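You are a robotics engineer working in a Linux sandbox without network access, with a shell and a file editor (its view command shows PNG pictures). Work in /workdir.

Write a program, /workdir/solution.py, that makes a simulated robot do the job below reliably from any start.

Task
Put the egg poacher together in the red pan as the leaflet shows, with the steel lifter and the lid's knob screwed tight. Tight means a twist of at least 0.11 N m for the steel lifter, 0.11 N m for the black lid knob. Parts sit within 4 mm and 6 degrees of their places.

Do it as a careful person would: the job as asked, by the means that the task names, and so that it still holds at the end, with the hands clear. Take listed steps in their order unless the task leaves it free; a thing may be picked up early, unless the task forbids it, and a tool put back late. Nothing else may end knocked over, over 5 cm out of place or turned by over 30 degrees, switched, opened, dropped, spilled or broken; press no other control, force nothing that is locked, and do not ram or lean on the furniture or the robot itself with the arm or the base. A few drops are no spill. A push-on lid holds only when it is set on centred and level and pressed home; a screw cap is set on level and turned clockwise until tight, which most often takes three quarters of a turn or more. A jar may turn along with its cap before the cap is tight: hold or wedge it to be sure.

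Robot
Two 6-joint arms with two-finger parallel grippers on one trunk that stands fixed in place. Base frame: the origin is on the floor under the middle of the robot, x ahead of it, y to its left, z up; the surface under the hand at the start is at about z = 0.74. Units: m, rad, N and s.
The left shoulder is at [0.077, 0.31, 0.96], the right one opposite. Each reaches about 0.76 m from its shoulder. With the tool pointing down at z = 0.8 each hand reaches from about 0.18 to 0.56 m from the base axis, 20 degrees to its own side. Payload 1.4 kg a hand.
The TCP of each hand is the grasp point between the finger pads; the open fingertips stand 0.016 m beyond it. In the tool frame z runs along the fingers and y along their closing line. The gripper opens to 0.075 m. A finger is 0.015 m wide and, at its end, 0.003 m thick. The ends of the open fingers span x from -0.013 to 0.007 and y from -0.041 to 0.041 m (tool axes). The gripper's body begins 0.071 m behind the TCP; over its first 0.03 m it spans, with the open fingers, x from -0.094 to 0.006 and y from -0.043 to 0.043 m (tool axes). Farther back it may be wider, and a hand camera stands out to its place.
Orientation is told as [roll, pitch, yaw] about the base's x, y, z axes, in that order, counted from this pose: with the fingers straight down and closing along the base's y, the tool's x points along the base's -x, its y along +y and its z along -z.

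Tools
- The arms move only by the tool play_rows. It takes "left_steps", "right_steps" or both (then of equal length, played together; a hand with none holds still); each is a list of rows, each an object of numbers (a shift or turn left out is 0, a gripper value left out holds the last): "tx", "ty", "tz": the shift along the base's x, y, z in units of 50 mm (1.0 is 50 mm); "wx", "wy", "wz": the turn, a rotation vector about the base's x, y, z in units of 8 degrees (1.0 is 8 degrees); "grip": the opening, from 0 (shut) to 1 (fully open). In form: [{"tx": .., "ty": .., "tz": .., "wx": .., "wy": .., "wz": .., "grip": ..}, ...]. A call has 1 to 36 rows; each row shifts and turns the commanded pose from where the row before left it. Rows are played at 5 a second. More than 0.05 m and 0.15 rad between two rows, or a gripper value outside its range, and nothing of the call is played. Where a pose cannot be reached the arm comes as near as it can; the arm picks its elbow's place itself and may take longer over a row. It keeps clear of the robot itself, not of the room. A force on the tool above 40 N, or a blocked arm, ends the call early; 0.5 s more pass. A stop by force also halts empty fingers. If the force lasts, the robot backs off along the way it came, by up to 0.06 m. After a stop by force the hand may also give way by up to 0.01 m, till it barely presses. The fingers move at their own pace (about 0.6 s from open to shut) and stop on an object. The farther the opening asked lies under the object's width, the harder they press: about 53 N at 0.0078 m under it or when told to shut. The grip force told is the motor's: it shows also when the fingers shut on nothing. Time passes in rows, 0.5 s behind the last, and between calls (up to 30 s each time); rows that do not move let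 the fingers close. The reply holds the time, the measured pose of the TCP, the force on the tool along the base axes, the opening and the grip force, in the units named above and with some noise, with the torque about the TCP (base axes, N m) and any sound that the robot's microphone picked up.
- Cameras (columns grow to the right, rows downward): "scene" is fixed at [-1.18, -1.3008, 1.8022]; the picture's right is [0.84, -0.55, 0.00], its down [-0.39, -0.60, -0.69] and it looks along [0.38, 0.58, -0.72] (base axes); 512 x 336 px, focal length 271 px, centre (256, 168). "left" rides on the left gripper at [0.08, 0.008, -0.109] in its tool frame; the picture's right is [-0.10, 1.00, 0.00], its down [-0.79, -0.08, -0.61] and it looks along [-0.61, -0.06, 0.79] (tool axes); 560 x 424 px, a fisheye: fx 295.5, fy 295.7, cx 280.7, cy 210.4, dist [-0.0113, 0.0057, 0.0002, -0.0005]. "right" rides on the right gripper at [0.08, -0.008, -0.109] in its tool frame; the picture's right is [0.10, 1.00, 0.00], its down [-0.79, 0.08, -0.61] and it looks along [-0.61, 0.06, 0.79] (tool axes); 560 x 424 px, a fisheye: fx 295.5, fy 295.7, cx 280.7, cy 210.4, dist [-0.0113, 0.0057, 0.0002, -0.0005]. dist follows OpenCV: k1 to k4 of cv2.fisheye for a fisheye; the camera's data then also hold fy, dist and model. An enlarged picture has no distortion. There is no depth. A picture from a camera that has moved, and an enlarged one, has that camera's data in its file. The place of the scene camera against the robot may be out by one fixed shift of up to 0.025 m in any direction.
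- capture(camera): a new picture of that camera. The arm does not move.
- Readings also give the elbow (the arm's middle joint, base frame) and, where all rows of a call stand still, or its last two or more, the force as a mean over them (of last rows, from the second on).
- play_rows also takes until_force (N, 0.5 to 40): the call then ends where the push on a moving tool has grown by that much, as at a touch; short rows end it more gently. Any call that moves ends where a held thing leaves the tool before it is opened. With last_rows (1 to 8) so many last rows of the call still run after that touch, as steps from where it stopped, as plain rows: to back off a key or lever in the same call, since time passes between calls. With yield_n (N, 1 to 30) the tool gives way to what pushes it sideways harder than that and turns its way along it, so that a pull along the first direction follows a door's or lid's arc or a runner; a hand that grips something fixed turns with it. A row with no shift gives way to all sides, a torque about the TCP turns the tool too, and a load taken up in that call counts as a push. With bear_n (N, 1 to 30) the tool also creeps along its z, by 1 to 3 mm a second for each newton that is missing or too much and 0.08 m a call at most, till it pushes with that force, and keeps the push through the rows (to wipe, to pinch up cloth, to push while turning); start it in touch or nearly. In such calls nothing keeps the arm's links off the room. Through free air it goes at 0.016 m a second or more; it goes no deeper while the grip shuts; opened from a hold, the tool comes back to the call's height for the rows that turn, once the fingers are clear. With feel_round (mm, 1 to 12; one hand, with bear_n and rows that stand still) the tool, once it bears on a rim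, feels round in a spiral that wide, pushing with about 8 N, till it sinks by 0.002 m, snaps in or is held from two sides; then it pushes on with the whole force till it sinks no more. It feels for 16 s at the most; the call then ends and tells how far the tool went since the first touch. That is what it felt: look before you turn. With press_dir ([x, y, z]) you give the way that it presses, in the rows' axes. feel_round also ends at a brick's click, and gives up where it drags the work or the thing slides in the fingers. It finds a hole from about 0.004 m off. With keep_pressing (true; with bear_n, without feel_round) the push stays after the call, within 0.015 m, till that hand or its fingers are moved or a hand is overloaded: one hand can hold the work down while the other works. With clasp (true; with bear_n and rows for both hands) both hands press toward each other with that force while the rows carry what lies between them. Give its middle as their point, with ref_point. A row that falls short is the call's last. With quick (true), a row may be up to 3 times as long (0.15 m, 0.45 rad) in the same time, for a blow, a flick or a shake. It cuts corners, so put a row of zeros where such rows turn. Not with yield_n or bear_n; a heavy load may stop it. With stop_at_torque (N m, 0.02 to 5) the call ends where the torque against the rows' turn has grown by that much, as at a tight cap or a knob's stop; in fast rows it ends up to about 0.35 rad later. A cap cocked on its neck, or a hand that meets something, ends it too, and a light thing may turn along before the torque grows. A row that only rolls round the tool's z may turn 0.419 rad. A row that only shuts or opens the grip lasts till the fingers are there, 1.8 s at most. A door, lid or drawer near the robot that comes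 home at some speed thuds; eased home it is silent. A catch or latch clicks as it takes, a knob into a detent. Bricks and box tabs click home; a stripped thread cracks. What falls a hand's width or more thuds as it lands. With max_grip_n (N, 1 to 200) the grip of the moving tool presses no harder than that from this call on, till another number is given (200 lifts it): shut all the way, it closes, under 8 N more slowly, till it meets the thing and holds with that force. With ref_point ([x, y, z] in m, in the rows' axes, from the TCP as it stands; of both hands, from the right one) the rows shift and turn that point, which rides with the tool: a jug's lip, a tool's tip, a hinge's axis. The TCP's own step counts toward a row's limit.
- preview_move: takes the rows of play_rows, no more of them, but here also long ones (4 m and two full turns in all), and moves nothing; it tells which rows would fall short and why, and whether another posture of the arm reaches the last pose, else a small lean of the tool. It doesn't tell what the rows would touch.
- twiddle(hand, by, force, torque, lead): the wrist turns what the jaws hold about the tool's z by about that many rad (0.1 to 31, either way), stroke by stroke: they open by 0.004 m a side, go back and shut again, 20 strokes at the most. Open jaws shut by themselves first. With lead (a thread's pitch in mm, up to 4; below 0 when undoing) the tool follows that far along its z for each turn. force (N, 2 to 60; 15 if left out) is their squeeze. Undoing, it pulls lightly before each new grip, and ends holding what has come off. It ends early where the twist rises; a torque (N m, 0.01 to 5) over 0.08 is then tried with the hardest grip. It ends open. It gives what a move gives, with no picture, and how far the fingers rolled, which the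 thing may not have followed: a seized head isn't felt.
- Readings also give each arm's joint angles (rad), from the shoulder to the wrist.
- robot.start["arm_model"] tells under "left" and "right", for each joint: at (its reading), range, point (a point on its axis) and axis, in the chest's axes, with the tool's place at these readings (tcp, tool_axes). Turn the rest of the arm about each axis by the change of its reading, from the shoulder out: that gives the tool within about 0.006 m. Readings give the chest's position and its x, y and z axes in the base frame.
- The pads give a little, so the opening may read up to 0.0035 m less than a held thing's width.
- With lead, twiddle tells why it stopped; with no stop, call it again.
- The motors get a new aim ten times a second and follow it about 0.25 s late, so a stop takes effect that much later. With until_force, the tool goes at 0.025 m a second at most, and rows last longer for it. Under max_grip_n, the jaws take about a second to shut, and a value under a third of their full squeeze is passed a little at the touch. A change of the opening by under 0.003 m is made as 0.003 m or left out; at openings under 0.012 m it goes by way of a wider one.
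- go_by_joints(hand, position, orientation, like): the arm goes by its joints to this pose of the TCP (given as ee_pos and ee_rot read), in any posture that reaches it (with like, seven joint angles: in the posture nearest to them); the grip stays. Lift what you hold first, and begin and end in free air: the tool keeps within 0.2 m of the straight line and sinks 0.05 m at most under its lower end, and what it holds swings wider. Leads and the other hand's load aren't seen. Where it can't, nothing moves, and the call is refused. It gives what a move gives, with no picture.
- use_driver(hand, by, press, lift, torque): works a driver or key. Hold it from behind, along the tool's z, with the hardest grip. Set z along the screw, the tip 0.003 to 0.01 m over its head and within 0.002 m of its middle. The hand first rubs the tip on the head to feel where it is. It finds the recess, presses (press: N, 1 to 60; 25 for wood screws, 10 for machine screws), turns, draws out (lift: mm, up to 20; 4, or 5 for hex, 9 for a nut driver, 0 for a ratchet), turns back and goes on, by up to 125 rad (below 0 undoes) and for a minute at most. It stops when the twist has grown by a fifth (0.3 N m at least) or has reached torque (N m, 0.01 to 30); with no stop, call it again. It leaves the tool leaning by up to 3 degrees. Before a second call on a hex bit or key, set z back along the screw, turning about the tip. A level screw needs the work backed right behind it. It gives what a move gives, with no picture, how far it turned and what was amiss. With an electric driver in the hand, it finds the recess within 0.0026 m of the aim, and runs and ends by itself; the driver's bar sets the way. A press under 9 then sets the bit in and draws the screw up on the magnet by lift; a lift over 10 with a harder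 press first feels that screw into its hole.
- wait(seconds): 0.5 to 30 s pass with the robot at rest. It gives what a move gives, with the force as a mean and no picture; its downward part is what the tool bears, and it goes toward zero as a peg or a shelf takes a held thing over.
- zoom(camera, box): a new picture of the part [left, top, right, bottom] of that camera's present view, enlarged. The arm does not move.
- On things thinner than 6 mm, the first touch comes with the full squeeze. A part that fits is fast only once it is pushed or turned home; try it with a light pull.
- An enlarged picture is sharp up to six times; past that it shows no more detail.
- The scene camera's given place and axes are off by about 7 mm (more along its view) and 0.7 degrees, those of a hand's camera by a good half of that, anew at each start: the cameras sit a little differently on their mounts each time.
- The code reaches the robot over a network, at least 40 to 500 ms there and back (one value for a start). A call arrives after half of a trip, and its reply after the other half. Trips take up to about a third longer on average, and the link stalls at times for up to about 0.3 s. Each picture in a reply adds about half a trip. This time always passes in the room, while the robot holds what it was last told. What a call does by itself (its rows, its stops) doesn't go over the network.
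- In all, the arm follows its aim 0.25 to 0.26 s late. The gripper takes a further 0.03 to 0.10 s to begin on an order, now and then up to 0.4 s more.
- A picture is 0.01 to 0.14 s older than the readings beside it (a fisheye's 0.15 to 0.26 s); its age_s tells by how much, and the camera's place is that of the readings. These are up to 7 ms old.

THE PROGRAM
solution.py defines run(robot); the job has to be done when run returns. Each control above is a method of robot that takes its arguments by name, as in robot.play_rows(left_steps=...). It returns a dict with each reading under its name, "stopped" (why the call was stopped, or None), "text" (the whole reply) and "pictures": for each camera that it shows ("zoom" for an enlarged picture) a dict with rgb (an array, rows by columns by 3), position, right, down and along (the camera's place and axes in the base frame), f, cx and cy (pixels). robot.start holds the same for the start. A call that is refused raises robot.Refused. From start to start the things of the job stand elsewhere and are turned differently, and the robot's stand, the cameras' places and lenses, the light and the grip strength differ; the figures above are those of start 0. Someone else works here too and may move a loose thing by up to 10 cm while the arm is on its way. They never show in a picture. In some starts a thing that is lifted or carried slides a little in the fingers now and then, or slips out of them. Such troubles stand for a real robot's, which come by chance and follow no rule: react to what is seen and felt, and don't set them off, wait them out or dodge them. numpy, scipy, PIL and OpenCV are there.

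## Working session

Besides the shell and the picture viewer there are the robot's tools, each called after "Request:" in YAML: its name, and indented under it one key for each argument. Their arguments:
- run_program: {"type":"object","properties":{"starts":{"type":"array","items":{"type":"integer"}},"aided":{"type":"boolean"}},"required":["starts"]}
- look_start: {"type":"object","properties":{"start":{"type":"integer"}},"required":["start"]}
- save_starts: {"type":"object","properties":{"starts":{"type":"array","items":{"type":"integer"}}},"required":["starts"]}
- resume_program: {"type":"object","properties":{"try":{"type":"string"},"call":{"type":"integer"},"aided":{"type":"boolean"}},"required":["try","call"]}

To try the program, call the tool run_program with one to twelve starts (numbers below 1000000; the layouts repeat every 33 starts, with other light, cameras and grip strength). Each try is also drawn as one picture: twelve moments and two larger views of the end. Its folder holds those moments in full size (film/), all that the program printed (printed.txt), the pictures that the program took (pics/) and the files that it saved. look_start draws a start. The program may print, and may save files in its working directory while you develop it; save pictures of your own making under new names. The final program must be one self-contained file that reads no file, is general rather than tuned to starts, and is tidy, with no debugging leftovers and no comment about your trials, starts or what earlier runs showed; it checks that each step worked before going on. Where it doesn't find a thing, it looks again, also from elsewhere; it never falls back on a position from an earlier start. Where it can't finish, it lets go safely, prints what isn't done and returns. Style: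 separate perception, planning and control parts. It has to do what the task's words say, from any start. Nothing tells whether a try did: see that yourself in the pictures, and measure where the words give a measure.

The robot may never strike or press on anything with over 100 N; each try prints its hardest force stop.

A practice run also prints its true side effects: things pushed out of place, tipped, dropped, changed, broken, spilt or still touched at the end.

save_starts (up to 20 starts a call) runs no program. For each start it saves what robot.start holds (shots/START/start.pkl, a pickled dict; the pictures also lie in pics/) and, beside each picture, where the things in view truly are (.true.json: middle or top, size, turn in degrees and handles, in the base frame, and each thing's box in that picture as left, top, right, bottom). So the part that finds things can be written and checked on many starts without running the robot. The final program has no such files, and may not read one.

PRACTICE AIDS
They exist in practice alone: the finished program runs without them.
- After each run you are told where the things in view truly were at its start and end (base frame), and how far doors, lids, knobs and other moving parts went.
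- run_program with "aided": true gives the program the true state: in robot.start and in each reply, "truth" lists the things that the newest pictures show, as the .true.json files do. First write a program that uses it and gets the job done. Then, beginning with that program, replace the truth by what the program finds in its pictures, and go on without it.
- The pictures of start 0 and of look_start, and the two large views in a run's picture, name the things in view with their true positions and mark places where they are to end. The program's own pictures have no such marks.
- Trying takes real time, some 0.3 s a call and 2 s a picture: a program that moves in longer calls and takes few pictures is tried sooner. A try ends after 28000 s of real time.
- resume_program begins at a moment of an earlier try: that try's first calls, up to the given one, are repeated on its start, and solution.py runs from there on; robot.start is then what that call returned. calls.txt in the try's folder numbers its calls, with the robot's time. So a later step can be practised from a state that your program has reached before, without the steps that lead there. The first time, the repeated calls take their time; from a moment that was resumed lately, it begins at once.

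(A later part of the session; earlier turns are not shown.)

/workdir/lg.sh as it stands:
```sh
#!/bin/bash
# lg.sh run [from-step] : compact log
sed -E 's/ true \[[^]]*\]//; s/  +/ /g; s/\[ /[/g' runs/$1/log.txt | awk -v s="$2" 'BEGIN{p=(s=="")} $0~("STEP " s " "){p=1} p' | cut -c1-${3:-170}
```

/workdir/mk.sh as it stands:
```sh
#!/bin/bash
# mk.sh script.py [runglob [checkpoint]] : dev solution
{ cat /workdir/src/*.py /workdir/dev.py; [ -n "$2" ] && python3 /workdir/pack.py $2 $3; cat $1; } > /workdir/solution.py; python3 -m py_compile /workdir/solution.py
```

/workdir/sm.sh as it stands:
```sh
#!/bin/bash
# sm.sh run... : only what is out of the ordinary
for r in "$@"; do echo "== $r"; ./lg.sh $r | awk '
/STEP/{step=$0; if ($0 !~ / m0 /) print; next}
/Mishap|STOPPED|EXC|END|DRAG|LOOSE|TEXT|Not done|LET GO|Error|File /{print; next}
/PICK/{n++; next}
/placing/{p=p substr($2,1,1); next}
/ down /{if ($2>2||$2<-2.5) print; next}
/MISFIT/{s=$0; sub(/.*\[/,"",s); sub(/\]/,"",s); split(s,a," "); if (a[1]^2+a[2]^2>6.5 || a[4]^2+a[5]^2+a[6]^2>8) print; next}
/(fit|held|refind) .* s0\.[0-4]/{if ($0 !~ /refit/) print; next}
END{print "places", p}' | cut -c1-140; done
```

```bash
cd /workdir && ./mk.sh e/full.py && cat src/h_job.py
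```

```text
# ======================================================================================
# The job
# ======================================================================================

# Poses of the left hand, mirrored for the right: the pads' place, and yaw and pitch in degrees.
PARKED = (0.28, 0.44, 0.99, 10, 10)
VIEWPOINTS = ((0.36, 0.5, 0.97, 20, 10), (0.555, 0.42, 0.91, 15, 30), (0.525, 0.1, 0.91, -25, 25),
              (0.36, 0.1, 0.97, -100, 10), (0.36, 0.1, 0.97, -30, 10), (0.36, 0.1, 0.97, 40, 10),
              (0.35, 0.2, 0.91, 70, 25), (0.35, 0.2, 0.91, 70, -20), (0.355, 0.2, 0.89, 0, 30),
              (0.25, 0.28, 0.99, 0, -5))
DESCENT = np.array([HOVER, 14 * MM, 1 * MM])  # the heights at which the hand rests on its way to a grasp
PRESS = 10  # N, keeps the plate or the lid from turning along with its screw
TWIST = 0.18  # N m, well above the 0.11 N m that count as tight
MISHAPS_ALLOWED = 7  # in a row
ATTEMPTS_ALLOWED = 45  # at all steps together


def mirrored(side, x, y, z, yaw, pitch):
    sign = 1 if side == "left" else -1
    return tool_pose((x, sign * y, z), sign * yaw * DEG, pitch * DEG)


@dataclass
class Load:
    hand: Hand
    grip: Grip
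    thing: Thing
    held: np.ndarray  # the thing's pose in the tool frame

    @property
    def pose(self):
        return self.hand.pose @ self.held


class Job:
    def __init__(self, robot):
        self.hands = {side: Hand(robot, side) for side in SIDES}
        self.world, self.load, self.active = World(), None, None
        self.random, self.mishaps, self.slid = np.random.default_rng(0), 0, np.zeros(3)
        self.calibrated, self.squared, self.cups_checked, self.tight = False, False, False, set()

    @property
    def models(self):
        return {side: hand.model for side, hand in self.hands.items()}

    def carried(self, hand):
        return [self.load.thing] if self.load and self.load.hand is hand else []

    # ---- Moving and looking ----------------------------------------------------------

    def travel(self, hand, pose, opening=None):
        """Takes a hand to a pose over everything; the other hand makes room first."""
        if self.active not in (None, hand):
            self.park()
        self.active, carried = hand, self.carried(hand)
        points = [finger_points(hand.opening), finger_points(FULL_OPENING), body_points(FULL_OPENING)]
        points += [transform(self.load.held, thing.shape.sparse) for thing in carried]
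        path = route(hand.model, self.world.heights(*carried), hand.q, pose, np.vstack(points))
        hand.follow(path, pace=0.025 if carried else 0.04, opening=opening, rest=2)
        for thing in carried:
            thing.pose = self.load.pose

    def park(self):
        if self.active:
            self.travel(self.active, mirrored(self.active.side, *PARKED))
            self.active = None

    def survey(self):
        """Pictures of the table from all round by the hands that are free; after a mishap, from elsewhere."""
        views = []
        for side, hand in reversed(self.hands.items()):
            if not self.carried(hand):
                for viewpoint in VIEWPOINTS:
                    change = self.random.uniform((0, -0.03, 0, -20, 0), (0.02, 0.03, 0.02, 20, 5))
                    self.travel(hand, mirrored(side, *viewpoint + change * (self.mishaps > 0)), FULL_OPENING)
                    views.append(hand.capture())
                balance(views[-len(VIEWPOINTS):])
        self.park()
        return views

    def get_bearings(self):
        """Calibrates both arms and finds everything on the table."""
        views = self.survey()
        models, misfit = calibrate(views, self.models)
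        if misfit > 2 * MM:
            raise Mishap("the pictures don't agree well enough to calibrate the cameras")
        for side, hand in self.hands.items():
            hand.model = models[side]
        self.world = World()
        self.world.map_all(views)
        if self.mishaps < 2 and any(t.pose is None or t.candidates for t in (self.world.leaflet, *self.world.boards)):
            raise Mishap("the leaflet or a board isn't clearly seen")
        self.calibrated = True
        self.inspect_candidates()

    def look_round(self):
        """Finds anew where the loose things lie."""
        self.world.update(self.survey(), *[self.load.thing] if self.load else [])
        self.inspect_candidates()

    def look_at(self, thing):
        """Takes a free hand to where its camera shows a thing well, and returns that hand."""
        lenses = {side: hand.lens for side, hand in self.hands.items() if not self.carried(hand)}
        side, tool = plan_view(self.world, thing, self.models, lenses, self.random)
        self.travel(self.hands[side], tool, FULL_OPENING)
        return self.hands[side]

    def inspect_candidates(self):
        """Takes a closer look at the things that a survey left in doubt."""
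        for thing in self.world.loose():
            while thing.candidates:
                self.world.move(thing, thing.candidates.pop(0))
                if self.world.refind(thing, self.zoom_on(self.look_at(thing), thing, 25 * MM)) > SEEN_WELL + 0.03:
                    thing.candidates = []
                else:
                    self.world.lose(thing, thing.former)

    @staticmethod
    def zoom_on(hand, thing, margin):
        return hand.zoom_on(thing.centre, thing.shape.radius + margin)

    def measure(self, hand, thing, spread=AT_REST, view=None):
        """The thing's pose in an enlarged picture."""
        pose, score = self.world.measure(thing, view or self.zoom_on(hand, thing, 10 * MM), spread)
        if score < SEEN_WELL:
            raise Mishap(f"the {thing.shape.name} isn't where it was expected")
        return pose

    def check_surroundings(self, hand, *but):
        """Makes sure that nothing near the hand has been moved."""
        for thing in self.world.doubted(hand.capture(), *but):
            self.world.move(thing, self.measure(hand, thing))

    # ---- Picking up and setting down -------------------------------------------------

    def planner(self, thing, goals):
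        """A planner that, the more has gone wrong, is the more inclined to try other ways."""
        return Planner(self.world, thing, goals, self.models, self.random, 2.0 * max(0, self.mishaps - 1))

    def pick_up(self, planner):
        """Looks at a part from above the planned grasp, plans anew for how it is seen to lie, and takes it."""
        hand, thing = None, planner.thing
        for look in range(4):
            cost, side, grip, grasp = planner.grasp()
            if not np.isfinite(cost):
                raise Mishap(f"there is no way to take the {thing.shape.name}")
            hand, looked = self.hands[side], hand
            if hand is looked or look == 3:
                break
            self.travel(hand, raised(thing.pose @ grasp, 0.1), FULL_OPENING)
            self.check_surroundings(hand, thing)
            if self.world.refind(thing, self.zoom_on(hand, thing, 20 * MM)) < SEEN_WELL:
                raise Mishap(f"the {thing.shape.name} isn't where it was seen")
        self.take_hold(hand, thing, grip, grasp)
        self.load = Load(hand, grip, thing, inverse(hand.pose) @ thing.pose)
        hand.bear(thing.shape.weight)
        hand.glide(backed_off(thing.pose @ grasp, HOVER), rest=2)
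        self.measure_load()

    def take_hold(self, hand, thing, grip, grasp):
        """Shuts the fingers on a part, after a last look from just above it."""
        self.travel(hand, backed_off(thing.pose @ grasp, HOVER), grip.opening)
        self.world.move(thing, self.measure(hand, thing))
        hand.approach([backed_off(thing.pose @ grasp, distance) for distance in DESCENT])
        hand.squeeze(grip.force)
        if not grip.holds(hand.opening):
            raise Mishap(f"the fingers missed the {thing.shape.name}")

    def measure_load(self):
        """Finds how the part sits between the fingers."""
        hand, thing = self.load.hand, self.load.thing
        if not self.load.grip.holds(hand.opening):
            raise Mishap(f"the {thing.shape.name} has slipped")
        thing.pose = self.load.pose
        thing.pose = self.measure(hand, thing, HELD)
        self.load.held = inverse(hand.pose) @ thing.pose

    def aim(self, place, tool):
        """The tool pose near a planned one that brings the part, as it is held now, to a place."""
        hand, thing = self.load.hand, self.load.thing
        self.measure_load()
        if place.base:
            self.world.move(place.base, self.measure(hand, place.base))
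        return spun_like(thing.shape, place.release, tool @ self.load.held) @ inverse(self.load.held)

    def set_down(self, planner, aside=False):
        """Sets the load down at the best place and returns that; what doesn't go in there is put aside."""
        hand, thing = self.load.hand, self.load.thing
        place, tool = planner.placing(hand.side, self.load.grip, self.load.held, aside)
        self.travel(hand, raised(tool, place.hover + 10 * MM))
        self.check_surroundings(hand, thing)
        for offset in np.array([(0, 0), (0, 0), (1, 0), (-1, 0), (0, 1), (0, -1)]) * 1.3 * MM:
            hand.glide(raised(tool, place.hover), rest=2)
            tool = self.aim(place, tool)
            target = shift(spin(Z, heading(tool[:3, 0]))[:3, :2] @ offset) @ tool
            hand.approach(raised(target, np.linspace(place.hover, 2 * MM, 3)), within=0.35 * MM)
            if place.fall or hand.touch_down(target) < (2.5 if place.base else 8) * MM:
                self.release(spun_like(thing.shape, place.pose, self.load.pose))
                return place
            hand.bear(thing.shape.weight)
        if not place.base:
            raise Mishap(f"something is in the way of the {thing.shape.name}")
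        hand.glide(raised(tool, place.hover), rest=2)
        return self.set_down(planner, aside=True)

    def release(self, pose):
        """Opens the hand and takes it up from the part, which is left at a pose."""
        load, self.load = self.load, None
        load.thing.pose = pose
        load.hand.open_to(load.grip.opening)
        load.hand.glide(backed_off(load.hand.pose, HOVER), rest=2)

    def let_go(self):
        """Sets the load down by touch alone: on free ground if there is some in reach, or else right below."""
        hand, thing = self.load.hand, self.load.thing
        with contextlib.suppress(Mishap):
            _, tool = self.planner(thing, []).placing(hand.side, self.load.grip, self.load.held)
            self.travel(hand, raised(tool, HOVER))
        gap = Relief(self.world.heights(thing)).clearance(self.load.pose[None], thing.shape.sparse, 0)[0]
        with contextlib.suppress(Mishap):
            hand.touch_down(raised(hand.pose, -gap))
        self.release(self.load.pose)

    def misfit(self, hand, thing, place):
        """The step from a place on a base to where the part is seen."""
        view = self.zoom_on(hand, place.base, 0)
        self.world.move(place.base, self.measure(hand, place.base, view=view))
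        thing.pose = self.measure(hand, thing, view=view if thing.shape.large else None)
        return difference(thing.pose, spun_like(thing.shape, place.pose, thing.pose))

    def sits(self, hand, thing, place):
        """Whether a part is seen to sit in its place; if so, it is noted as put in."""
        miss = self.misfit(hand, thing, place)
        sunk = np.clip(miss[2], -place.thread, 0)
        if length(miss[:3] - sunk * Z) > (4.5 if thing.shape is LID else 3.2) * MM or length(miss[3:]) > 4.5 * DEG:
            return False
        self.world.mount(thing, raised(place.pose, sunk))
        return True

    def make_room(self, planner):
        """Puts a neighbour aside or slides the pan away, if a part can't be taken up otherwise; True if it did."""
        world, thing = self.world, planner.thing
        covered = overhung(thing, world.pan.pose)
        if np.isfinite(planner.grasp()[0]) and not covered:
            return False
        for other in [] if covered else world.loose(thing, world.pan):
            if other.pose is not None and np.isfinite(planner.grasp(world.heights(thing, other))[0]):
                places = [p for p in stopovers(world, other, self.random) if apart(p.pose, thing.pose) > 0.15]
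                aside = self.planner(other, places[:30])
                self.pick_up(aside)
                self.set_down(aside)
                return True
        handles = [part for part in (world.lid, world.lifter, world.plate) if part in world.assembly]
        return bool(handles) and self.slide_pan(planner, handles[0])

    def slide_pan(self, planner, handle):
        """Slides the pan a little, by a part that is in it, away from a loose part; False if that is no use."""
        world = self.world
        cost, side, grasp, step = plan_slide(planner, handle, self.slid)
        if not np.isfinite(cost):
            return False
        hand, grip = self.hands[side], GRIPS[handle.shape][0]
        self.take_hold(hand, handle, grip, grasp)
        start = hand.pose
        self.slid += step
        hand.drag(shift(step) @ start)
        world.move(handle, shift(place_of(hand.pose) - place_of(start)) @ handle.pose)
        hand.open_to(grip.opening)
        hand.glide(backed_off(hand.pose, HOVER), rest=2)
        world.move(handle, self.measure(hand, handle))
        world.assembly.pop(world.lid, None)  # it has to be seen to sit well again
        self.look_round()
        return True

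    def put_in(self, planner):
        """Brings a part to one of its goals, if need be by stopovers, and checks that it sits there."""
        thing = planner.thing
        nearest = min(planner.goals, key=lambda place: apart(place.pose, thing.pose))
        if self.load and self.load.thing is not thing:
            self.let_go()
        if not self.load:
            there = apart(nearest.pose, thing.pose) < 8 * MM and self.sits(self.look_at(thing), thing, nearest)
            if there or self.make_room(planner):
                return
        for _ in range(7):
            if not self.load:
                self.pick_up(planner)
            hand, place = self.load.hand, self.set_down(planner)
            if place in planner.goals and self.sits(hand, thing, place):
                return
        raise Mishap(f"the {thing.shape.name} doesn't come to sit in its place")

    # ---- Screwing --------------------------------------------------------------------

    def hover_over(self, screw, base):
        """Takes the hand that can best turn a screw over it; returns the hand and its stroke round the screw."""
        side, stroke = plan_strokes(self.world, screw, self.models)
        hand, above = self.hands[side], raised(stroke[len(stroke) // 2], HOVER)
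        self.travel(hand, shift(place_of(screw.pose)) @ above, GRIPS[screw.shape][0].opening)
        self.world.move(base, self.measure(hand, base))
        self.follow_screw(hand, screw)
        return hand, stroke

    def follow_screw(self, hand, screw):
        """Notes how far a screw has sunk, and how it has shifted with all that it stands on."""
        pose = self.measure(hand, screw)
        self.world.mount(screw, raised(screw.pose, pose[2, 3] - screw.pose[2, 3]))
        self.world.move(screw, pose)

    @staticmethod
    def grip_head(hand, screw, path):
        """Turns the open fingers round a screw's head along a path of grasps, and shuts them on it."""
        tools = shift(place_of(screw.pose)) @ path
        if hand.pose[2, 3] > tools[0, 2, 3] + HOVER / 2:
            hand.approach(raised(tools[0], DESCENT))
        if len(tools) > 1:
            hand.follow(np.r_[[hand.q], hand.model.joints(tools)])
            hand.settle(tools[-1], within=0.8 * MM)
        hand.squeeze(200)
        if not GRIPS[screw.shape][0].holds(hand.opening):
            raise Mishap(f"the fingers missed the {screw.shape.name}")

    def tighten(self, screw):
        """Turns a screw in, stroke by stroke, till a fresh grip can't turn it any farther."""
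        seat, = seats(self.world, screw)
        hand, stroke = self.hover_over(screw, seat.base)
        reached = len(stroke) // 2
        for count in range(1, int(9 * 2 * np.pi / STROKE_STEP / len(stroke)) + 2):
            self.grip_head(hand, screw, stroke[reached::-1])
            start = hand.pose
            hand.bear(-PRESS)
            free = hand.follow(hand.model.joints(shift(place_of(screw.pose)) @ stroke), rest=2, stop_at_torque=TWIST)
            turned = np.pi / 2 - wrap(yaw_of(hand.pose) - yaw_of(start) + np.pi / 2)
            hand.bear(0.0)
            hand.open_to(GRIPS[screw.shape][0].opening)
            reached = int(np.clip(round(turned / STROKE_STEP), 0, len(stroke) - 1))
            if not free and turned < 20 * DEG:
                break
            if count % 3 == 0:
                self.follow_screw(hand, screw)
        else:
            raise Mishap(f"the {screw.shape.name} doesn't come tight")
        hand.glide(raised(hand.pose, HOVER), rest=2)
        if self.misfit(hand, screw, seat)[2] + seat.thread > 2 * MM:
            raise Mishap(f"the {screw.shape.name} sticks before it is home")
        self.world.mount(screw, raised(seat.pose, -seat.thread))
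        self.tight.add(screw)

    def square_plate(self):
        """Turns the plate back by its tight lifter, as far as it has turned in the pan.

        Returns the hand that has last looked at the pan, and the pan's pose as that saw it.
        """
        world = self.world
        for _ in range(5):
            hand = self.look_at(world.pan)
            view = self.zoom_on(hand, world.pan, 5 * MM)
            pan = self.measure(hand, world.pan, view=view)
            world.move(world.pan, pan)
            world.move(world.plate, self.measure(hand, world.plate, view=view))
            skew = wrap(yaw_of(world.plate.pose) - yaw_of(pan), PLATE.period)
            if abs(skew) < (2.5 if self.squared else 1.5) * DEG:
                self.squared = True
                return hand, pan
            hand, stroke = self.hover_over(world.lifter, world.plate)
            half, axis = len(stroke) // 2, shift(place_of(world.lifter.pose))
            self.grip_head(hand, world.lifter, stroke[half:half + 1])
            turn = spin(Z, np.clip(-skew, -half * STROKE_STEP, half * STROKE_STEP))
            hand.approach([axis @ turn @ inverse(axis) @ hand.pose], within=1 * MM)
            hand.open_to(GRIPS[LIFTER][0].opening)
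            hand.glide(raised(hand.pose, HOVER))
            world.move(world.plate, world.plate.pose @ turn)
        raise Mishap("the cup plate doesn't turn into its place")

    # ---- The steps -------------------------------------------------------------------

    def require(self, *things):
        for thing in things:
            if thing.pose is None:
                raise Mishap(f"the {thing.shape.name} isn't to be seen")

    def fit_part(self, thing):
        self.require(thing)
        self.put_in(self.planner(thing, seats(self.world, thing)))

    def fit_cup(self):
        """Puts in a cup that lies in the way on the pan, or else the one that is easiest to bring to a free hole."""
        world = self.world
        cups = [cup for cup in world.cups if cup not in world.assembly]
        cups = [self.load.thing] if self.load and self.load.thing in cups else cups
        self.require(*cups)
        in_the_way = [cup for cup in cups if length((cup.centre - world.pan.centre)[:2]) < 0.1]
        goals = seats(world, cups[0]) if in_the_way else awkward_first(world, cups[0], self.models)
        self.put_in(min((self.planner(cup, goals) for cup in in_the_way or cups), key=lambda p: p.grasp()[0]))

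    def check_cups(self):
        """Looks over the plate and all cups before the lid covers them; a cup that is off has to go in again."""
        world = self.world
        hand, pan = self.square_plate()
        seen = {}
        for cup in world.cups:
            del world.assembly[cup]
            place = min(seats(world, cup), key=lambda seat: apart(seat.pose, cup.pose))
            seen[cup] = self.measure(hand, cup)
            miss = difference(seen[cup], place.pose)
            if length(miss[:3]) > 3.5 * MM or length(miss[3:]) > 5 * DEG:
                cup.pose = seen[cup]
                return
            world.mount(cup, place.pose)
        world.move(world.pan, pan)
        for cup, pose in seen.items():
            world.mount(cup, pose)
        self.cups_checked = True

    def to_do(self):
        """The steps that are still to be taken, in the leaflet's order: each one's name and method."""
        world, fitted, call = self.world, self.world.assembly, functools.partial
        steps = [(self.calibrated, "find the parts", self.get_bearings),
                 (world.plate in fitted, "put the cup plate into the pan", call(self.fit_part, world.plate)),
                 (world.lifter in fitted, "set the steel lifter on its stud", call(self.fit_part, world.lifter)),
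                 (world.lifter in self.tight, "screw the steel lifter tight", call(self.tighten, world.lifter)),
                 (self.squared, "square the cup plate in the pan", self.square_plate),
                 *[(cup in fitted, "put a cup in", self.fit_cup) for cup in world.cups],
                 (self.cups_checked, "check the cups", self.check_cups),
                 (world.lid in fitted, "put the lid on", call(self.fit_part, world.lid)),
                 (world.knob in fitted, "set the knob on its stud", call(self.fit_part, world.knob)),
                 (world.knob in self.tight, "screw the knob tight", call(self.tighten, world.knob))]
        return [(name, method) for done, name, method in steps if not done]

    def get_clear(self, keep_load):
        """Takes the hands away from whatever they were at; a part that has left the fingers counts as lost."""
        hand = self.load.hand if self.load else self.active
        if hand:
            hand.step([], rest=2)
            if self.load and not self.load.grip.holds(hand.opening):
                self.world.lose(self.load.thing, self.load.pose)
                self.load = None
            if not self.load:
                hand.bear(0.0)
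                hand.open_to(hand.opening + 14 * MM * (hand.reading("grip_force") > 3))
            if hand is self.active:
                hand.glide(backed_off(hand.pose, 0.05))
        if self.load and not keep_load:
            self.let_go()
        self.park()

    def recover(self):
        """After a mishap: gets the hands clear and looks over the table anew."""
        world = self.world
        self.get_clear(keep_load=self.mishaps < 2)
        if self.calibrated:
            for screw in (world.lifter, world.knob):
                if screw in world.assembly and screw.pose is not None:
                    if screw.pose[2, 3] > seats(world, screw)[0].pose[2, 3] - 1.5 * MM:
                        del world.assembly[screw]  # its thread hasn't taken, so it may have come off
            self.look_round()

    def take_step(self):
        """Takes the next step; unless it has been looked for several times in vain, nothing may be missing."""
        if self.mishaps:
            self.recover()
        if self.calibrated:
            self.require(*self.world.loose() if self.mishaps < 3 else [self.world.pan])
        self.to_do()[0][1]()

    def work(self):
        for _ in range(ATTEMPTS_ALLOWED):
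            if not self.to_do() or self.mishaps > MISHAPS_ALLOWED:
                return
            try:
                self.take_step()
                self.mishaps = 0
            except (Mishap, ValueError, cv2.error) as mishap:  # the latter two come of a useless picture
                print(f"Mishap: {mishap}.")
                self.mishaps += 1


def run(robot):
    job = Job(robot)
    try:
        job.work()
    finally:
        with contextlib.suppress(Mishap):
            job.get_clear(keep_load=False)
        left = [name for name, _ in job.to_do()]
        print(f"Not done: {'; '.join(left)}." if left else "The egg poacher is put together.")
```

Request:
run_program:
  starts: [16,20,22,23,24,25,26,27]
  aided: true

```text
start 16: the program ran to its end; ended at 1644 s after 1051 calls; force stops 0; side effects: none; picture: runs/033_start16/film.png
truly, at the start (base frame, m): red poacher pan middle [0.524, 0.197, 0.774], turned -90.0 degrees; cup plate middle [0.529, 0.523, 0.767], turned -94.0 degrees; poaching cup middle [0.572, 0.356, 0.773], turned -15.0 degrees; poaching cup middle [0.296, 0.364, 0.767], turned 147.0 degrees; poaching cup middle [0.392, 0.021, 0.773], turned 63.0 degrees; poaching cup middle [0.318, -0.114, 0.768], turned 106.0 degrees; glass lid middle [0.535, -0.151, 0.773], turned -90.0 degrees; steel lifter middle [0.666, 0.469, 0.752], turned -20.0 degrees; black lid knob middle [0.621, 0.044, 0.767], turned -139.0 degrees; cream draining board middle [0.489, -0.105, 0.745], turned -90.0 degrees; grey draining board middle [0.477, 0.479, 0.749], turned -94.0 degrees
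truly, at the end (base frame, m): red poacher pan middle [0.522, 0.197, 0.774], turned -90.0 degrees; cup plate middle [0.521, 0.197, 0.788], turned -90.0 degrees; poaching cup middle [0.555, 0.162, 0.778], turned -43.0 degrees; poaching cup middle [0.557, 0.232, 0.778], turned 44.0 degrees; poaching cup middle [0.485, 0.232, 0.778], turned 136.0 degrees; poaching cup middle [0.486, 0.162, 0.778], turned -134.0 degrees; glass lid middle [0.521, 0.197, 0.824], turned -64.0 degrees; steel lifter middle [0.521, 0.197, 0.799], turned -64.0 degrees; black lid knob middle [0.521, 0.197, 0.848], turned -150.0 degrees; grey draining board middle [0.477, 0.479, 0.749], turned -94.0 degrees

start 20: the program ran to its end; ended at 1453 s after 948 calls; force stops 0; side effects: none; picture: runs/033_start20/film.png
truly, at the start (base frame, m): red poacher pan middle [0.534, 0.09, 0.774], turned -90.0 degrees; cup plate middle [0.527, 0.448, 0.767], turned -91.0 degrees; poaching cup middle [0.39, 0.284, 0.773], turned -165.0 degrees; poaching cup middle [0.52, 0.262, 0.773], turned 149.0 degrees; poaching cup middle [0.333, 0.026, 0.763], turned -176.0 degrees; poaching cup middle [0.388, -0.27, 0.773], turned 3.0 degrees; glass lid middle [0.535, -0.251, 0.773], turned -90.0 degrees; steel lifter middle [0.609, 0.29, 0.762], turned 110.0 degrees; black lid knob middle [0.344, 0.128, 0.757], turned 14.0 degrees; cream draining board middle [0.489, -0.205, 0.745], turned -90.0 degrees; grey draining board middle [0.478, 0.401, 0.749], turned -91.0 degrees
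truly, at the end (base frame, m): red poacher pan middle [0.538, 0.084, 0.774], turned -89.0 degrees; cup plate middle [0.538, 0.086, 0.788], turned -89.0 degrees; poaching cup middle [0.502, 0.121, 0.778], turned 134.0 degrees; poaching cup middle [0.502, 0.049, 0.778], turned -136.0 degrees; poaching cup middle [0.574, 0.121, 0.778], turned 45.0 degrees; poaching cup middle [0.574, 0.051, 0.778], turned -45.0 degrees; glass lid middle [0.537, 0.085, 0.824], turned -76.0 degrees; steel lifter middle [0.538, 0.086, 0.799], turned 34.0 degrees; black lid knob middle [0.537, 0.085, 0.848], turned -12.0 degrees; grey draining board middle [0.478, 0.401, 0.749], turned -91.0 degrees; cream draining board middle [0.489, -0.205, 0.745], turned -90.0 degrees

start 22: the program ran to its end; ended at 2479 s after 1518 calls; force stops 0; side effects: none; picture: runs/033_start22/film.png
truly, at the start (base frame, m): red poacher pan middle [0.417, 0.033, 0.774], turned -93.0 degrees; cup plate middle [0.437, 0.383, 0.767], turned -90.0 degrees; poaching cup middle [0.359, 0.188, 0.773], turned -4.0 degrees; poaching cup middle [0.27, 0.339, 0.773], turned 44.0 degrees; poaching cup middle [0.413, -0.16, 0.773], turned 7.0 degrees; poaching cup middle [0.228, -0.249, 0.769], turned -15.0 degrees; glass lid middle [0.44, -0.306, 0.773], turned -89.0 degrees; steel lifter middle [0.479, 0.253, 0.762], turned 24.0 degrees; black lid knob middle [0.238, 0.001, 0.757], turned 156.0 degrees; cream draining board middle [0.393, -0.261, 0.745], turned -89.0 degrees; grey draining board middle [0.389, 0.335, 0.749], turned -90.0 degrees
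truly, at the end (base frame, m): red poacher pan middle [0.416, 0.034, 0.774], turned -93.0 degrees; cup plate middle [0.416, 0.034, 0.788], turned -92.0 degrees; poaching cup middle [0.453, 0.068, 0.778], turned 42.0 degrees; poaching cup middle [0.379, 0.0, 0.778], turned -137.0 degrees; poaching cup middle [0.449, -0.003, 0.778], turned -46.0 degrees; poaching cup middle [0.381, 0.072, 0.778], turned 133.0 degrees; glass lid middle [0.417, 0.034, 0.824], turned -39.0 degrees; steel lifter middle [0.416, 0.034, 0.799], turned -45.0 degrees; black lid knob middle [0.417, 0.034, 0.848], turned -165.0 degrees; grey draining board middle [0.389, 0.335, 0.749], turned -90.0 degrees; cream draining board middle [0.393, -0.261, 0.745], turned -89.0 degrees; napkin middle [0.577, -0.52, 0.763], its own corners [[0.583, -0.535, 0.741], [0.64, -0.601, 0.745], [0.652, -0.529, 0.771], [0.457, -0.433, 0.743]], 23% lying open

start 23: the program ran to its end; ended at 2220 s after 1370 calls; force stops 0; side effects: none; picture: runs/033_start23/film.png
truly, at the start (base frame, m): red poacher pan middle [0.484, 0.04, 0.774], turned -90.0 degrees; cup plate middle [0.475, 0.4, 0.767], turned -89.0 degrees; poaching cup middle [0.439, 0.218, 0.773], turned -73.0 degrees; poaching cup middle [0.311, 0.286, 0.773], turned 126.0 degrees; poaching cup middle [0.556, -0.116, 0.773], turned 69.0 degrees; poaching cup middle [0.281, -0.083, 0.763], turned -156.0 degrees; glass lid middle [0.485, -0.301, 0.773], turned -90.0 degrees; steel lifter middle [0.314, 0.121, 0.752], turned 53.0 degrees; black lid knob middle [0.345, -0.252, 0.767], turned -116.0 degrees; cream draining board middle [0.439, -0.255, 0.745], turned -90.0 degrees; grey draining board middle [0.427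, 0.352, 0.749], turned -89.0 degrees; leaflet middle [0.735, 0.035, 0.873], turned -89.0 degrees
truly, at the end (base frame, m): red poacher pan middle [0.502, 0.049, 0.774], turned -89.0 degrees; cup plate middle [0.501, 0.048, 0.788], turned -89.0 degrees; poaching cup middle [0.535, 0.084, 0.778], turned 46.0 degrees; poaching cup middle [0.465, 0.083, 0.778], turned 136.0 degrees; poaching cup middle [0.537, 0.014, 0.778], turned -44.0 degrees; poaching cup middle [0.466, 0.012, 0.778], turned -135.0 degrees; glass lid middle [0.501, 0.049, 0.824], turned -42.0 degrees; steel lifter middle [0.501, 0.048, 0.799], turned 13.0 degrees; black lid knob middle [0.501, 0.049, 0.848], turned -172.0 degrees; grey draining board middle [0.427, 0.352, 0.749], turned -89.0 degrees; cream draining board middle [0.439, -0.255, 0.745], turned -90.0 degrees; napkin middle [0.626, -0.52, 0.763], its own corners [[0.633, -0.535, 0.741], [0.689, -0.601, 0.745], [0.702, -0.529, 0.771], [0.507, -0.433, 0.743]], 23% lying open

start 24: the program ran to its end; ended at 1811 s after 1000 calls; force stops 0; side effects: none; picture: runs/033_start24/film.png
truly, at the start (base frame, m): red poacher pan middle [0.53, 0.048, 0.774], turned -92.0 degrees; cup plate middle [0.52, 0.384, 0.767], turned -87.0 degrees; poaching cup middle [0.348, 0.328, 0.773], turned 43.0 degrees; poaching cup middle [0.318, 0.161, 0.763], turned -13.0 degrees; poaching cup middle [0.475, -0.128, 0.773], turned -169.0 degrees; poaching cup middle [0.297, -0.272, 0.769], turned 59.0 degrees; glass lid middle [0.59, -0.293, 0.773], turned -90.0 degrees; steel lifter middle [0.545, 0.218, 0.762], turned 118.0 degrees; black lid knob middle [0.449, -0.335, 0.767], turned 1.0 degrees; cream draining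 board middle [0.461, -0.254, 0.745], turned -86.0 degrees; grey draining board middle [0.474, 0.334, 0.749], turned -87.0 degrees
truly, at the end (base frame, m): red poacher pan middle [0.533, 0.046, 0.774], turned -91.0 degrees; cup plate middle [0.531, 0.045, 0.788], turned -92.0 degrees; poaching cup middle [0.565, 0.009, 0.778], turned -46.0 degrees; poaching cup middle [0.568, 0.079, 0.778], turned 45.0 degrees; poaching cup middle [0.494, 0.011, 0.778], turned -138.0 degrees; poaching cup middle [0.496, 0.082, 0.778], turned 133.0 degrees; glass lid middle [0.532, 0.047, 0.824], turned -53.0 degrees; steel lifter middle [0.531, 0.045, 0.799], turned 27.0 degrees; black lid knob middle [0.532, 0.047, 0.848], turned 18.0 degrees; grey draining board middle [0.474, 0.334, 0.749], turned -87.0 degrees; cream draining board middle [0.461, -0.254, 0.745], turned -86.0 degrees

start 25: the program ran to its end; ended at 1670 s after 983 calls; force stops 0; side effects: none; picture: runs/033_start25/film.png
truly, at the start (base frame, m): red poacher pan middle [0.484, 0.04, 0.774], turned -90.0 degrees; cup plate middle [0.474, 0.394, 0.767], turned -93.0 degrees; poaching cup middle [0.288, -0.035, 0.763], turned -162.0 degrees; poaching cup middle [0.304, 0.313, 0.773], turned -73.0 degrees; poaching cup middle [0.42, -0.136, 0.773], turned 136.0 degrees; poaching cup middle [0.295, -0.291, 0.773], turned -157.0 degrees; glass lid middle [0.485, -0.301, 0.773], turned -90.0 degrees; steel lifter middle [0.296, 0.049, 0.752], turned -32.0 degrees; black lid knob middle [0.511, -0.164, 0.767], turned 52.0 degrees; cream draining board middle [0.439, -0.255, 0.745], turned -90.0 degrees; grey draining board middle [0.423, 0.348, 0.749], turned -93.0 degrees
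truly, at the end (base frame, m): red poacher pan middle [0.485, 0.041, 0.774], turned -90.0 degrees; cup plate middle [0.483, 0.041, 0.788], turned -89.0 degrees; poaching cup middle [0.449, 0.005, 0.778], turned -136.0 degrees; poaching cup middle [0.447, 0.075, 0.778], turned 138.0 degrees; poaching cup middle [0.517, 0.077, 0.778], turned 46.0 degrees; poaching cup middle [0.519, 0.006, 0.778], turned -41.0 degrees; glass lid middle [0.484, 0.042, 0.824], turned -58.0 degrees; steel lifter middle [0.483, 0.041, 0.799], turned -144.0 degrees; black lid knob middle [0.484, 0.042, 0.848], turned 76.0 degrees; grey draining board middle [0.423, 0.348, 0.749], turned -93.0 degrees; cream draining board middle [0.439, -0.255, 0.745], turned -90.0 degrees; napkin middle [0.626, -0.52, 0.763], its own corners [[0.633, -0.535, 0.741], [0.689, -0.601, 0.745], [0.702, -0.529, 0.771], [0.507, -0.433, 0.743]], 23% lying open

start 26: the program ran to its end; ended at 2140 s after 1289 calls; force stops 0; side effects: none; picture: runs/033_start26/film.png
truly, at the start (base frame, m): red poacher pan middle [0.484, 0.19, 0.774], turned -90.0 degrees; cup plate middle [0.487, 0.533, 0.767], turned -90.0 degrees; poaching cup middle [0.269, 0.372, 0.768], turned 78.0 degrees; poaching cup middle [0.366, 0.321, 0.769], turned -99.0 degrees; poaching cup middle [0.396, 0.033, 0.773], turned 89.0 degrees; poaching cup middle [0.316, -0.159, 0.773], turned -117.0 degrees; glass lid middle [0.485, -0.151, 0.773], turned -90.0 degrees; steel lifter middle [0.25, 0.462, 0.752], turned 167.0 degrees; black lid knob middle [0.469, 0.006, 0.767], turned -3.0 degrees; cream draining board middle [0.439, -0.105, 0.745], turned -90.0 degrees; grey draining board middle [0.439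, 0.485, 0.749], turned -90.0 degrees; leaflet middle [0.718, 0.161, 0.873], turned -89.0 degrees
truly, at the end (base frame, m): red poacher pan middle [0.512, 0.186, 0.774], turned -91.0 degrees; cup plate middle [0.513, 0.186, 0.788], turned -90.0 degrees; poaching cup middle [0.549, 0.151, 0.778], turned -45.0 degrees; poaching cup middle [0.477, 0.221, 0.778], turned 135.0 degrees; poaching cup middle [0.477, 0.151, 0.778], turned -135.0 degrees; poaching cup middle [0.548, 0.222, 0.778], turned 43.0 degrees; glass lid middle [0.51, 0.186, 0.824], turned -61.0 degrees; steel lifter middle [0.513, 0.186, 0.799], turned 68.0 degrees; black lid knob middle [0.51, 0.186, 0.848], turned 10.0 degrees; grey draining board middle [0.439, 0.485, 0.749], turned -90.0 degrees; napkin middle [0.626, -0.37, 0.763], its own corners [[0.633, -0.385, 0.741], [0.689, -0.451, 0.745], [0.702, -0.379, 0.771], [0.507, -0.283, 0.743]], 23% lying open; cream draining board middle [0.439, -0.105, 0.745], turned -90.0 degrees

start 27: the program ran to its end; ended at 1025 s after 468 calls; force stops 0; side effects: none; picture: runs/033_start27/film.png
truly, at the start (base frame, m): red poacher pan middle [0.534, 0.14, 0.774], turned -90.0 degrees; cup plate middle [0.521, 0.479, 0.767], turned -95.0 degrees; poaching cup middle [0.393, 0.297, 0.773], turned -6.0 degrees; poaching cup middle [0.289, 0.495, 0.763], turned -101.0 degrees; poaching cup middle [0.35, -0.012, 0.773], turned 100.0 degrees; poaching cup middle [0.357, -0.225, 0.773], turned 175.0 degrees; glass lid middle [0.535, -0.201, 0.773], turned -90.0 degrees; steel lifter middle [0.638, 0.259, 0.752], turned -180.0 degrees; black lid knob middle [0.535, -0.028, 0.767], turned -68.0 degrees; grey draining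 board middle [0.469, 0.435, 0.749], turned -95.0 degrees; cream draining board middle [0.489, -0.155, 0.745], turned -90.0 degrees
truly, at the end (base frame, m): red poacher pan middle [0.534, 0.14, 0.774], turned -90.0 degrees; cup plate middle [0.533, 0.139, 0.788], turned -90.0 degrees; poaching cup middle [0.393, 0.297, 0.773], turned -6.0 degrees; poaching cup middle [0.289, 0.495, 0.763], turned -101.0 degrees; poaching cup middle [0.35, -0.012, 0.773], turned 100.0 degrees; poaching cup middle [0.357, -0.225, 0.773], turned 175.0 degrees; glass lid middle [0.535, -0.201, 0.773], turned -90.0 degrees; steel lifter middle [0.668, 0.323, 0.752], turned -1.0 degrees; black lid knob middle [0.535, -0.028, 0.767], turned -68.0 degrees; grey draining board middle [0.469, 0.435, 0.749], turned -95.0 degrees; cream draining board middle [0.489, -0.155, 0.745], turned -90.0 degrees
```

```bash
cd /workdir && ./sm.sh 033_start16 033_start20 033_start22 033_start23 033_start24 033_start25 033_start26 033_start27
```

```text
== 033_start16
Mishap: the leaflet or a board isn't clearly seen.
[42 72s] STEP 1 find the parts m1 cpu 90 mem 545
[707 1122s] STOPPED stopped in row 7 (left hand): the held thing left the tool; the commanded pose is now the measured one
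Mishap: stopped in row 7 (left hand): the held thing left the tool; the commanded pose is now the measured one.
[707 1122s] STEP 10 put a cup in m1 cpu 213 mem 561
 down 3.0 [1.7 -0.6 3.3 -0.1 -0.7 0.1] F [-4.2 1. 6.8]
 #186 held glass lid s0.64 LOOSE 0.30 moved [-1.2 0.6 -5.4 0.3 1. 0. ] y32.3 t1.7 y-57 t2 err [0.4 -3.7 -0.6]
[1051 1644s] END cpu 253 mem 561
places gsggggsggg
== 033_start20
 #97 fit cup s0.08 moved [3.4 1.6 0.3 -0. -0.1 -0.2] y-174.6 t0.1 y-176 t0 err [-49.9 37.8 0.3]
Mishap: the cup isn't where it was expected.
[511 804s] STEP 8 put a cup in m1 cpu 131 mem 544
[948 1453s] END cpu 183 mem 544
places gsggggsggg
== 033_start22
[178 272s] STOPPED stopped in row 25 (left hand): the held thing left the tool; the commanded pose is now the measured one
Mishap: stopped in row 25 (left hand): the held thing left the tool; the commanded pose is now the measured one.
[178 272s] STEP 3 set the steel lifter on its stud m1 cpu 96 mem 545
[254 421s] STOPPED stopped in row 14 (left hand): the held thing left the tool; the commanded pose is now the measured one
Mishap: stopped in row 14 (left hand): the held thing left the tool; the commanded pose is now the measured one.
[254 421s] STEP 4 set the steel lifter on its stud m2 cpu 132 mem 545
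[332 570s] STOPPED stopped in row 7 (left hand): the held thing left the tool; the commanded pose is now the measured one
Mishap: stopped in row 7 (left hand): the held thing left the tool; the commanded pose is now the measured one.
[332 570s] STEP 5 set the steel lifter on its stud m3 cpu 168 mem 545
[511 844s] STOPPED stopped in row 4 (left hand): the held thing left the tool; the commanded pose is now the measured one
Mishap: stopped in row 4 (left hand): the held thing left the tool; the commanded pose is now the measured one.
[511 844s] STEP 6 set the steel lifter on its stud m4 cpu 208 mem 545
 #174 refind steel lifter s0.12 [0.419, 0.607, 0.751] y-43 t78 y-14 t81 err [16.8 -71.5 -1.5]
 #175 refind steel lifter s0.10 [0.428, 0.608, 0.751] y-145 t88 y-14 t81 err [25.6 -71.4 -1. ]
 #176 refind steel lifter s0.29 [0.215, -0.23, 0.769] y-179 t162 y-14 t81 err [-186.6 -908.7 16.9]
 #177 refind steel lifter s0.17 [0.513, 0.415, 0.749] y5 t95 y-14 t81 err [111.5 -263.7 -2.6]
 #178 refind steel lifter s0.30 [0.37, 0.402, 0.754] y-80 t76 y-14 t81 err [-32.1 -276.7 1.7]
 #179 refind steel lifter s0.32 [0.243, 0.194, 0.747] y14 t75 y-14 t81 err [-159.4 -484.8 -5.5]
 #180 refind steel lifter s0.30 [0.515, 0.341, 0.748] y1 t98 y-14 t81 err [113.3 -338. -4.4]
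Mishap: the steel lifter isn't to be seen.
[573 981s] STEP 7 set the steel lifter on its stud m5 cpu 245 mem 545
[741 1240s] STOPPED stopped in row 7 (left hand): the held thing left the tool; the commanded pose is now the measured one
 TEXT ['heard: thud']
Mishap: stopped in row 7 (left hand): the held thing left the tool; the commanded pose is now the measured one.
[741 1240s] STEP 8 set the steel lifter on its stud m6 cpu 280 mem 545
 #342 held glass lid s0.84 LOOSE 0.59 moved [0.1 0.2 -5.8 -0.1 0. -0. ] y47.3 t0.3 y-41 t0 err [-2.3 -2.6 -0.2]
[1518 2479s] END cpu 375 mem 545
places gssgssgssgggggsggg
== 033_start23
 #113 fit cup s0.08 moved [-2.4 1.2 -0.1 0.1 0.1 0.6] y-42.5 t1.3 y-43 t0 err [-11.5 -67.5 -0.3]
Mishap: the cup isn't where it was expected.
[610 1010s] STEP 9 put a cup in m1 cpu 135 mem 545
 down 10.9 [1.6 1.7 10.8 0.6 -1. 0. ] F [-3.3 -2. 9.4]
 down 11.3 [1.8 3.2 11.8 1. -0.9 -0.1] F [-2. -2. 12.7]
 down 10.9 [4. 3.8 11.3 0.9 -1.2 -0. ] F [-1.8 -0.8 14.8]
[866 1384s] STOPPED stopped in row 2 (right hand): the arm was blocked; the commanded pose is now the measured one
Mishap: stopped in row 2 (right hand): the arm was blocked; the commanded pose is now the measured one.
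[866 1384s] STEP 13 set the knob on its stud m1 cpu 175 mem 545
 #196 held lid knob s0.56 LOOSE 0.09 moved [19.8 15.9 7.8 25. -41.6 9.9] y107.8 t48.2 y-41 t80 err [4.9 14.3 -4.4]
 TEXT ['right hand out of reach, approached as far as the arm can: row 1 (row 1: joint 4 at its end (1 is at the shoulder); short by 0.032 m
 TEXT ['right hand out of reach, approached as far as the arm can: row 1 (row 1: joint 4 at its end (1 is at the shoulder); short by 0.034 m
 TEXT ['right hand out of reach, approached as far as the arm can: row 1 (row 1: joint 4 at its end (1 is at the shoulder); short by 0.035 m
 TEXT ['right hand out of reach, approached as far as the arm can: row 1 (row 1: joint 4 at its end (1 is at the shoulder); short by 0.035 m
 TEXT ['right hand out of reach, approached as far as the arm can: row 1 (row 1: joint 4 at its end (1 is at the shoulder); short by 0.033 m
 TEXT ['right hand out of reach, approached as far as the arm can: row 1 (row 1: joint 4 at its end (1 is at the shoulder); short by 0.035 m
 TEXT ['right hand out of reach, approached as far as the arm can: row 1 (row 1: joint 4 at its end (1 is at the shoulder); short by 0.034 m
 TEXT ['right hand out of reach, approached as far as the arm can: row 1 (row 1: joint 4 at its end (1 is at the shoulder); short by 0.033 m
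 TEXT ['right hand out of reach, approached as far as the arm can: row 1 (row 1: joint 4 at its end (1 is at the shoulder); short by 0.034 m
 TEXT ['right hand out of reach, approached as far as the arm can: row 1 (row 1: joint 4 at its end (1 is at the shoulder); short by 0.034 m
 TEXT ['right hand out of reach, approached as far as the arm can: row 1 (row 1: joint 4 at its end (1 is at the shoulder); short by 0.034 m
 TEXT ['right hand out of reach, approached as far as the arm can: row 1 (row 1: joint 4 at its end (1 is at the shoulder); short by 0.034 m
 TEXT ['right hand out of reach, approached as far as the arm can: row 1 (row 1: joint 4 at its end (1 is at the shoulder); short by 0.036 m
 TEXT ['right hand out of reach, approached as far as the arm can: row 1 (row 1: joint 4 at its end (1 is at the shoulder); short by 0.035 m
 TEXT ['right hand out of reach, approached as far as the arm can: row 1 (row 1: joint 4 at its end (1 is at the shoulder); short by 0.034 m
 TEXT ['right hand out of reach, approached as far as the arm can: row 1 (row 1: joint 4 at its end (1 is at the shoulder); short by 0.034 m
 TEXT ['right hand out of reach, approached as far as the arm can: row 1 (row 1: joint 4 at its end (1 is at the shoulder); short by 0.033 m
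 TEXT ['right hand out of reach, approached as far as the arm can: row 1 (row 1: joint 4 at its end (1 is at the shoulder); short by 0.037 m
 TEXT ['right hand out of reach, approached as far as the arm can: row 1 (row 1: joint 4 at its end (1 is at the shoulder); short by 0.032 m
 TEXT ['right hand out of reach, approached as far as the arm can: row 1 (row 1: joint 4 at its end (1 is at the shoulder); short by 0.033 m
 TEXT ['right hand out of reach, approached as far as the arm can: row 1 (row 1: joint 4 at its end (1 is at the shoulder); short by 0.037 m
 TEXT ['right hand out of reach, approached as far as the arm can: row 1 (row 1: joint 4 at its end (1 is at the shoulder); short by 0.034 m
 TEXT ['right hand out of reach, approached as far as the arm can: row 1 (row 1: joint 4 at its end (1 is at the shoulder); short by 0.035 m
 TEXT ['right hand out of reach, approached as far as the arm can: row 1 (row 1: joint 4 at its end (1 is at the shoulder); short by 0.036 m
 down -35.1 [-82.7 -64.3 -31.5 2.5 -3.2 -0. ] F [2.4 2.3 -0.8]
 TEXT ['heard: thud']
 #199 fit lid knob s0.12 moved [-3.6 -5.1 -0.6 -0.4 0.6 -0. ] y107.7 t0.7 y-64 t180 err [71.4 68.4 93.7]
Mishap: the lid knob isn't where it was expected.
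[932 1489s] STEP 14 set the knob on its stud m2 cpu 184 mem 545
 DRAGGED [-2. -4.2 0.1 -0.8 0.5 -0.4] F [-1.1 0.1 -1.3]
 #259 refind lid knob s0.19 [0.42, -0.196, 0.77] y31 t90 y-4 t70 err [-59. -5. 3.1]
Mishap: the lid knob isn't where it was seen.
[1112 1787s] STEP 17 set the knob on its stud m1 cpu 205 mem 545
[1370 2220s] END cpu 219 mem 545
places gsggggsggggssg
== 033_start24
 down 10.1 [2. 1.6 10.7 0.5 -0.8 0.1] F [-0.8 -1.1 8.6]
 down 11.1 [3. 2.4 11.5 0.6 -0.5 -0. ] F [-2.2 -0.7 11. ]
 down 10.8 [3.1 2.6 11.2 0.8 -1.1 0.1] F [-1.1 0.3 12.6]
[784 1402s] STOPPED stopped in row 8 (right hand): the arm was blocked; the commanded pose is now the measured one
Mishap: stopped in row 8 (right hand): the arm was blocked; the commanded pose is now the measured one.
[784 1402s] STEP 12 set the knob on its stud m1 cpu 155 mem 546
[1000 1810s] END cpu 163 mem 546
places gsggggsgggsg
== 033_start25
[983 1669s] END cpu 155 mem 544
places gssgggsgsggg
== 033_start26
[161 259s] STOPPED stopped in row 11 (left hand): the held thing left the tool; the commanded pose is now the measured one
Mishap: stopped in row 11 (left hand): the held thing left the tool; the commanded pose is now the measured one.
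[161 259s] STEP 3 set the steel lifter on its stud m1 cpu 92 mem 545
 #74 refind steel lifter s0.32 [0.38, 0.599, 0.767] y180 t180 y-104 t180 err [60.4 4.5 -0.3]
Mishap: the steel lifter isn't where it was seen.
[212 374s] STEP 4 set the steel lifter on its stud m2 cpu 126 mem 545
[695 1197s] STOPPED stopped in row 7 (left hand): the held thing left the tool; the commanded pose is now the measured one
Mishap: stopped in row 7 (left hand): the held thing left the tool; the commanded pose is now the measured one.
[695 1197s] STEP 10 put a cup in m1 cpu 203 mem 545
 MISFIT cup [-0.2 0.3 0.2 0.2 0.1 -2.9]
[818 1395s] STOPPED stopped in row 15 (left hand): the held thing left the tool; the commanded pose is now the measured one
Mishap: stopped in row 15 (left hand): the held thing left the tool; the commanded pose is now the measured one.
[818 1395s] STEP 12 put a cup in m1 cpu 222 mem 545
[878 1501s] STOPPED stopped in row 9 (left hand): the held thing left the tool; the commanded pose is now the measured one
Mishap: stopped in row 9 (left hand): the held thing left the tool; the commanded pose is now the measured one.
[878 1501s] STEP 13 put a cup in m2 cpu 235 mem 545
 DRAGGED [0.2 -0.9 -0. -0.3 -0. -0.3] F [-1.5 0.4 0.3]
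[1289 2140s] END cpu 274 mem 545
places gsgssggggsgsggg
== 033_start27
[118 202s] STOPPED stopped in row 12 (left hand): the held thing left the tool; the commanded pose is now the measured one
Mishap: stopped in row 12 (left hand): the held thing left the tool; the commanded pose is now the measured one.
[118 202s] STEP 3 set the steel lifter on its stud m1 cpu 87 mem 545
 #64 refind steel lifter s0.29 [0.567, 0.499, 0.768] y-168 t70 y-1 t81 err [-101.2 175.7 16.1]
Mishap: there is no way to take the steel lifter.
[168 306s] STEP 4 set the steel lifter on its stud m2 cpu 116 mem 545
Mishap: there is no way to take the steel lifter.
[216 422s] STEP 5 set the steel lifter on its stud m3 cpu 155 mem 545
 #115 refind steel lifter s0.43 [0.724, 0.254, 0.859] y-168 t67 y-1 t81 err [55.7 -69.1 107.1]
Mishap: there is no way to take the steel lifter.
[266 542s] STEP 6 set the steel lifter on its stud m4 cpu 194 mem 545
Mishap: there is no way to take the steel lifter.
[314 659s] STEP 7 set the steel lifter on its stud m5 cpu 231 mem 545
 #166 fit steel lifter s0.40 moved [-0.4 -0.6 0.3 -0. -0.1 -1.2] y-143.6 t80.9 y-1 t81 err [82.9 -71.3 104.6]
 #167 refind steel lifter s0.47 [0.751, 0.252, 0.857] y-144 t81 y-1 t81 err [82.9 -71.3 104.6]
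Mishap: there is no way to take the steel lifter.
[364 781s] STEP 8 set the steel lifter on its stud m6 cpu 293 mem 545
 #193 refind steel lifter s0.41 [0.728, 0.254, 0.858] y-120 t67 y-1 t81 err [59.7 -68.5 105.8]
Mishap: there is no way to take the steel lifter.
[414 899s] STEP 9 set the steel lifter on its stud m7 cpu 330 mem 545
 #219 refind steel lifter s0.40 [0.727, 0.25, 0.861] y179 t108 y-1 t81 err [59.2 -72.5 108.9]
Mishap: there is no way to take the steel lifter.
Not done: set the steel lifter on its stud; screw the steel lifter tight; square the cup plate in the pan; put a cup in; put a cup in; put a
[468 1025s] END cpu 362 mem 545
places gs
```

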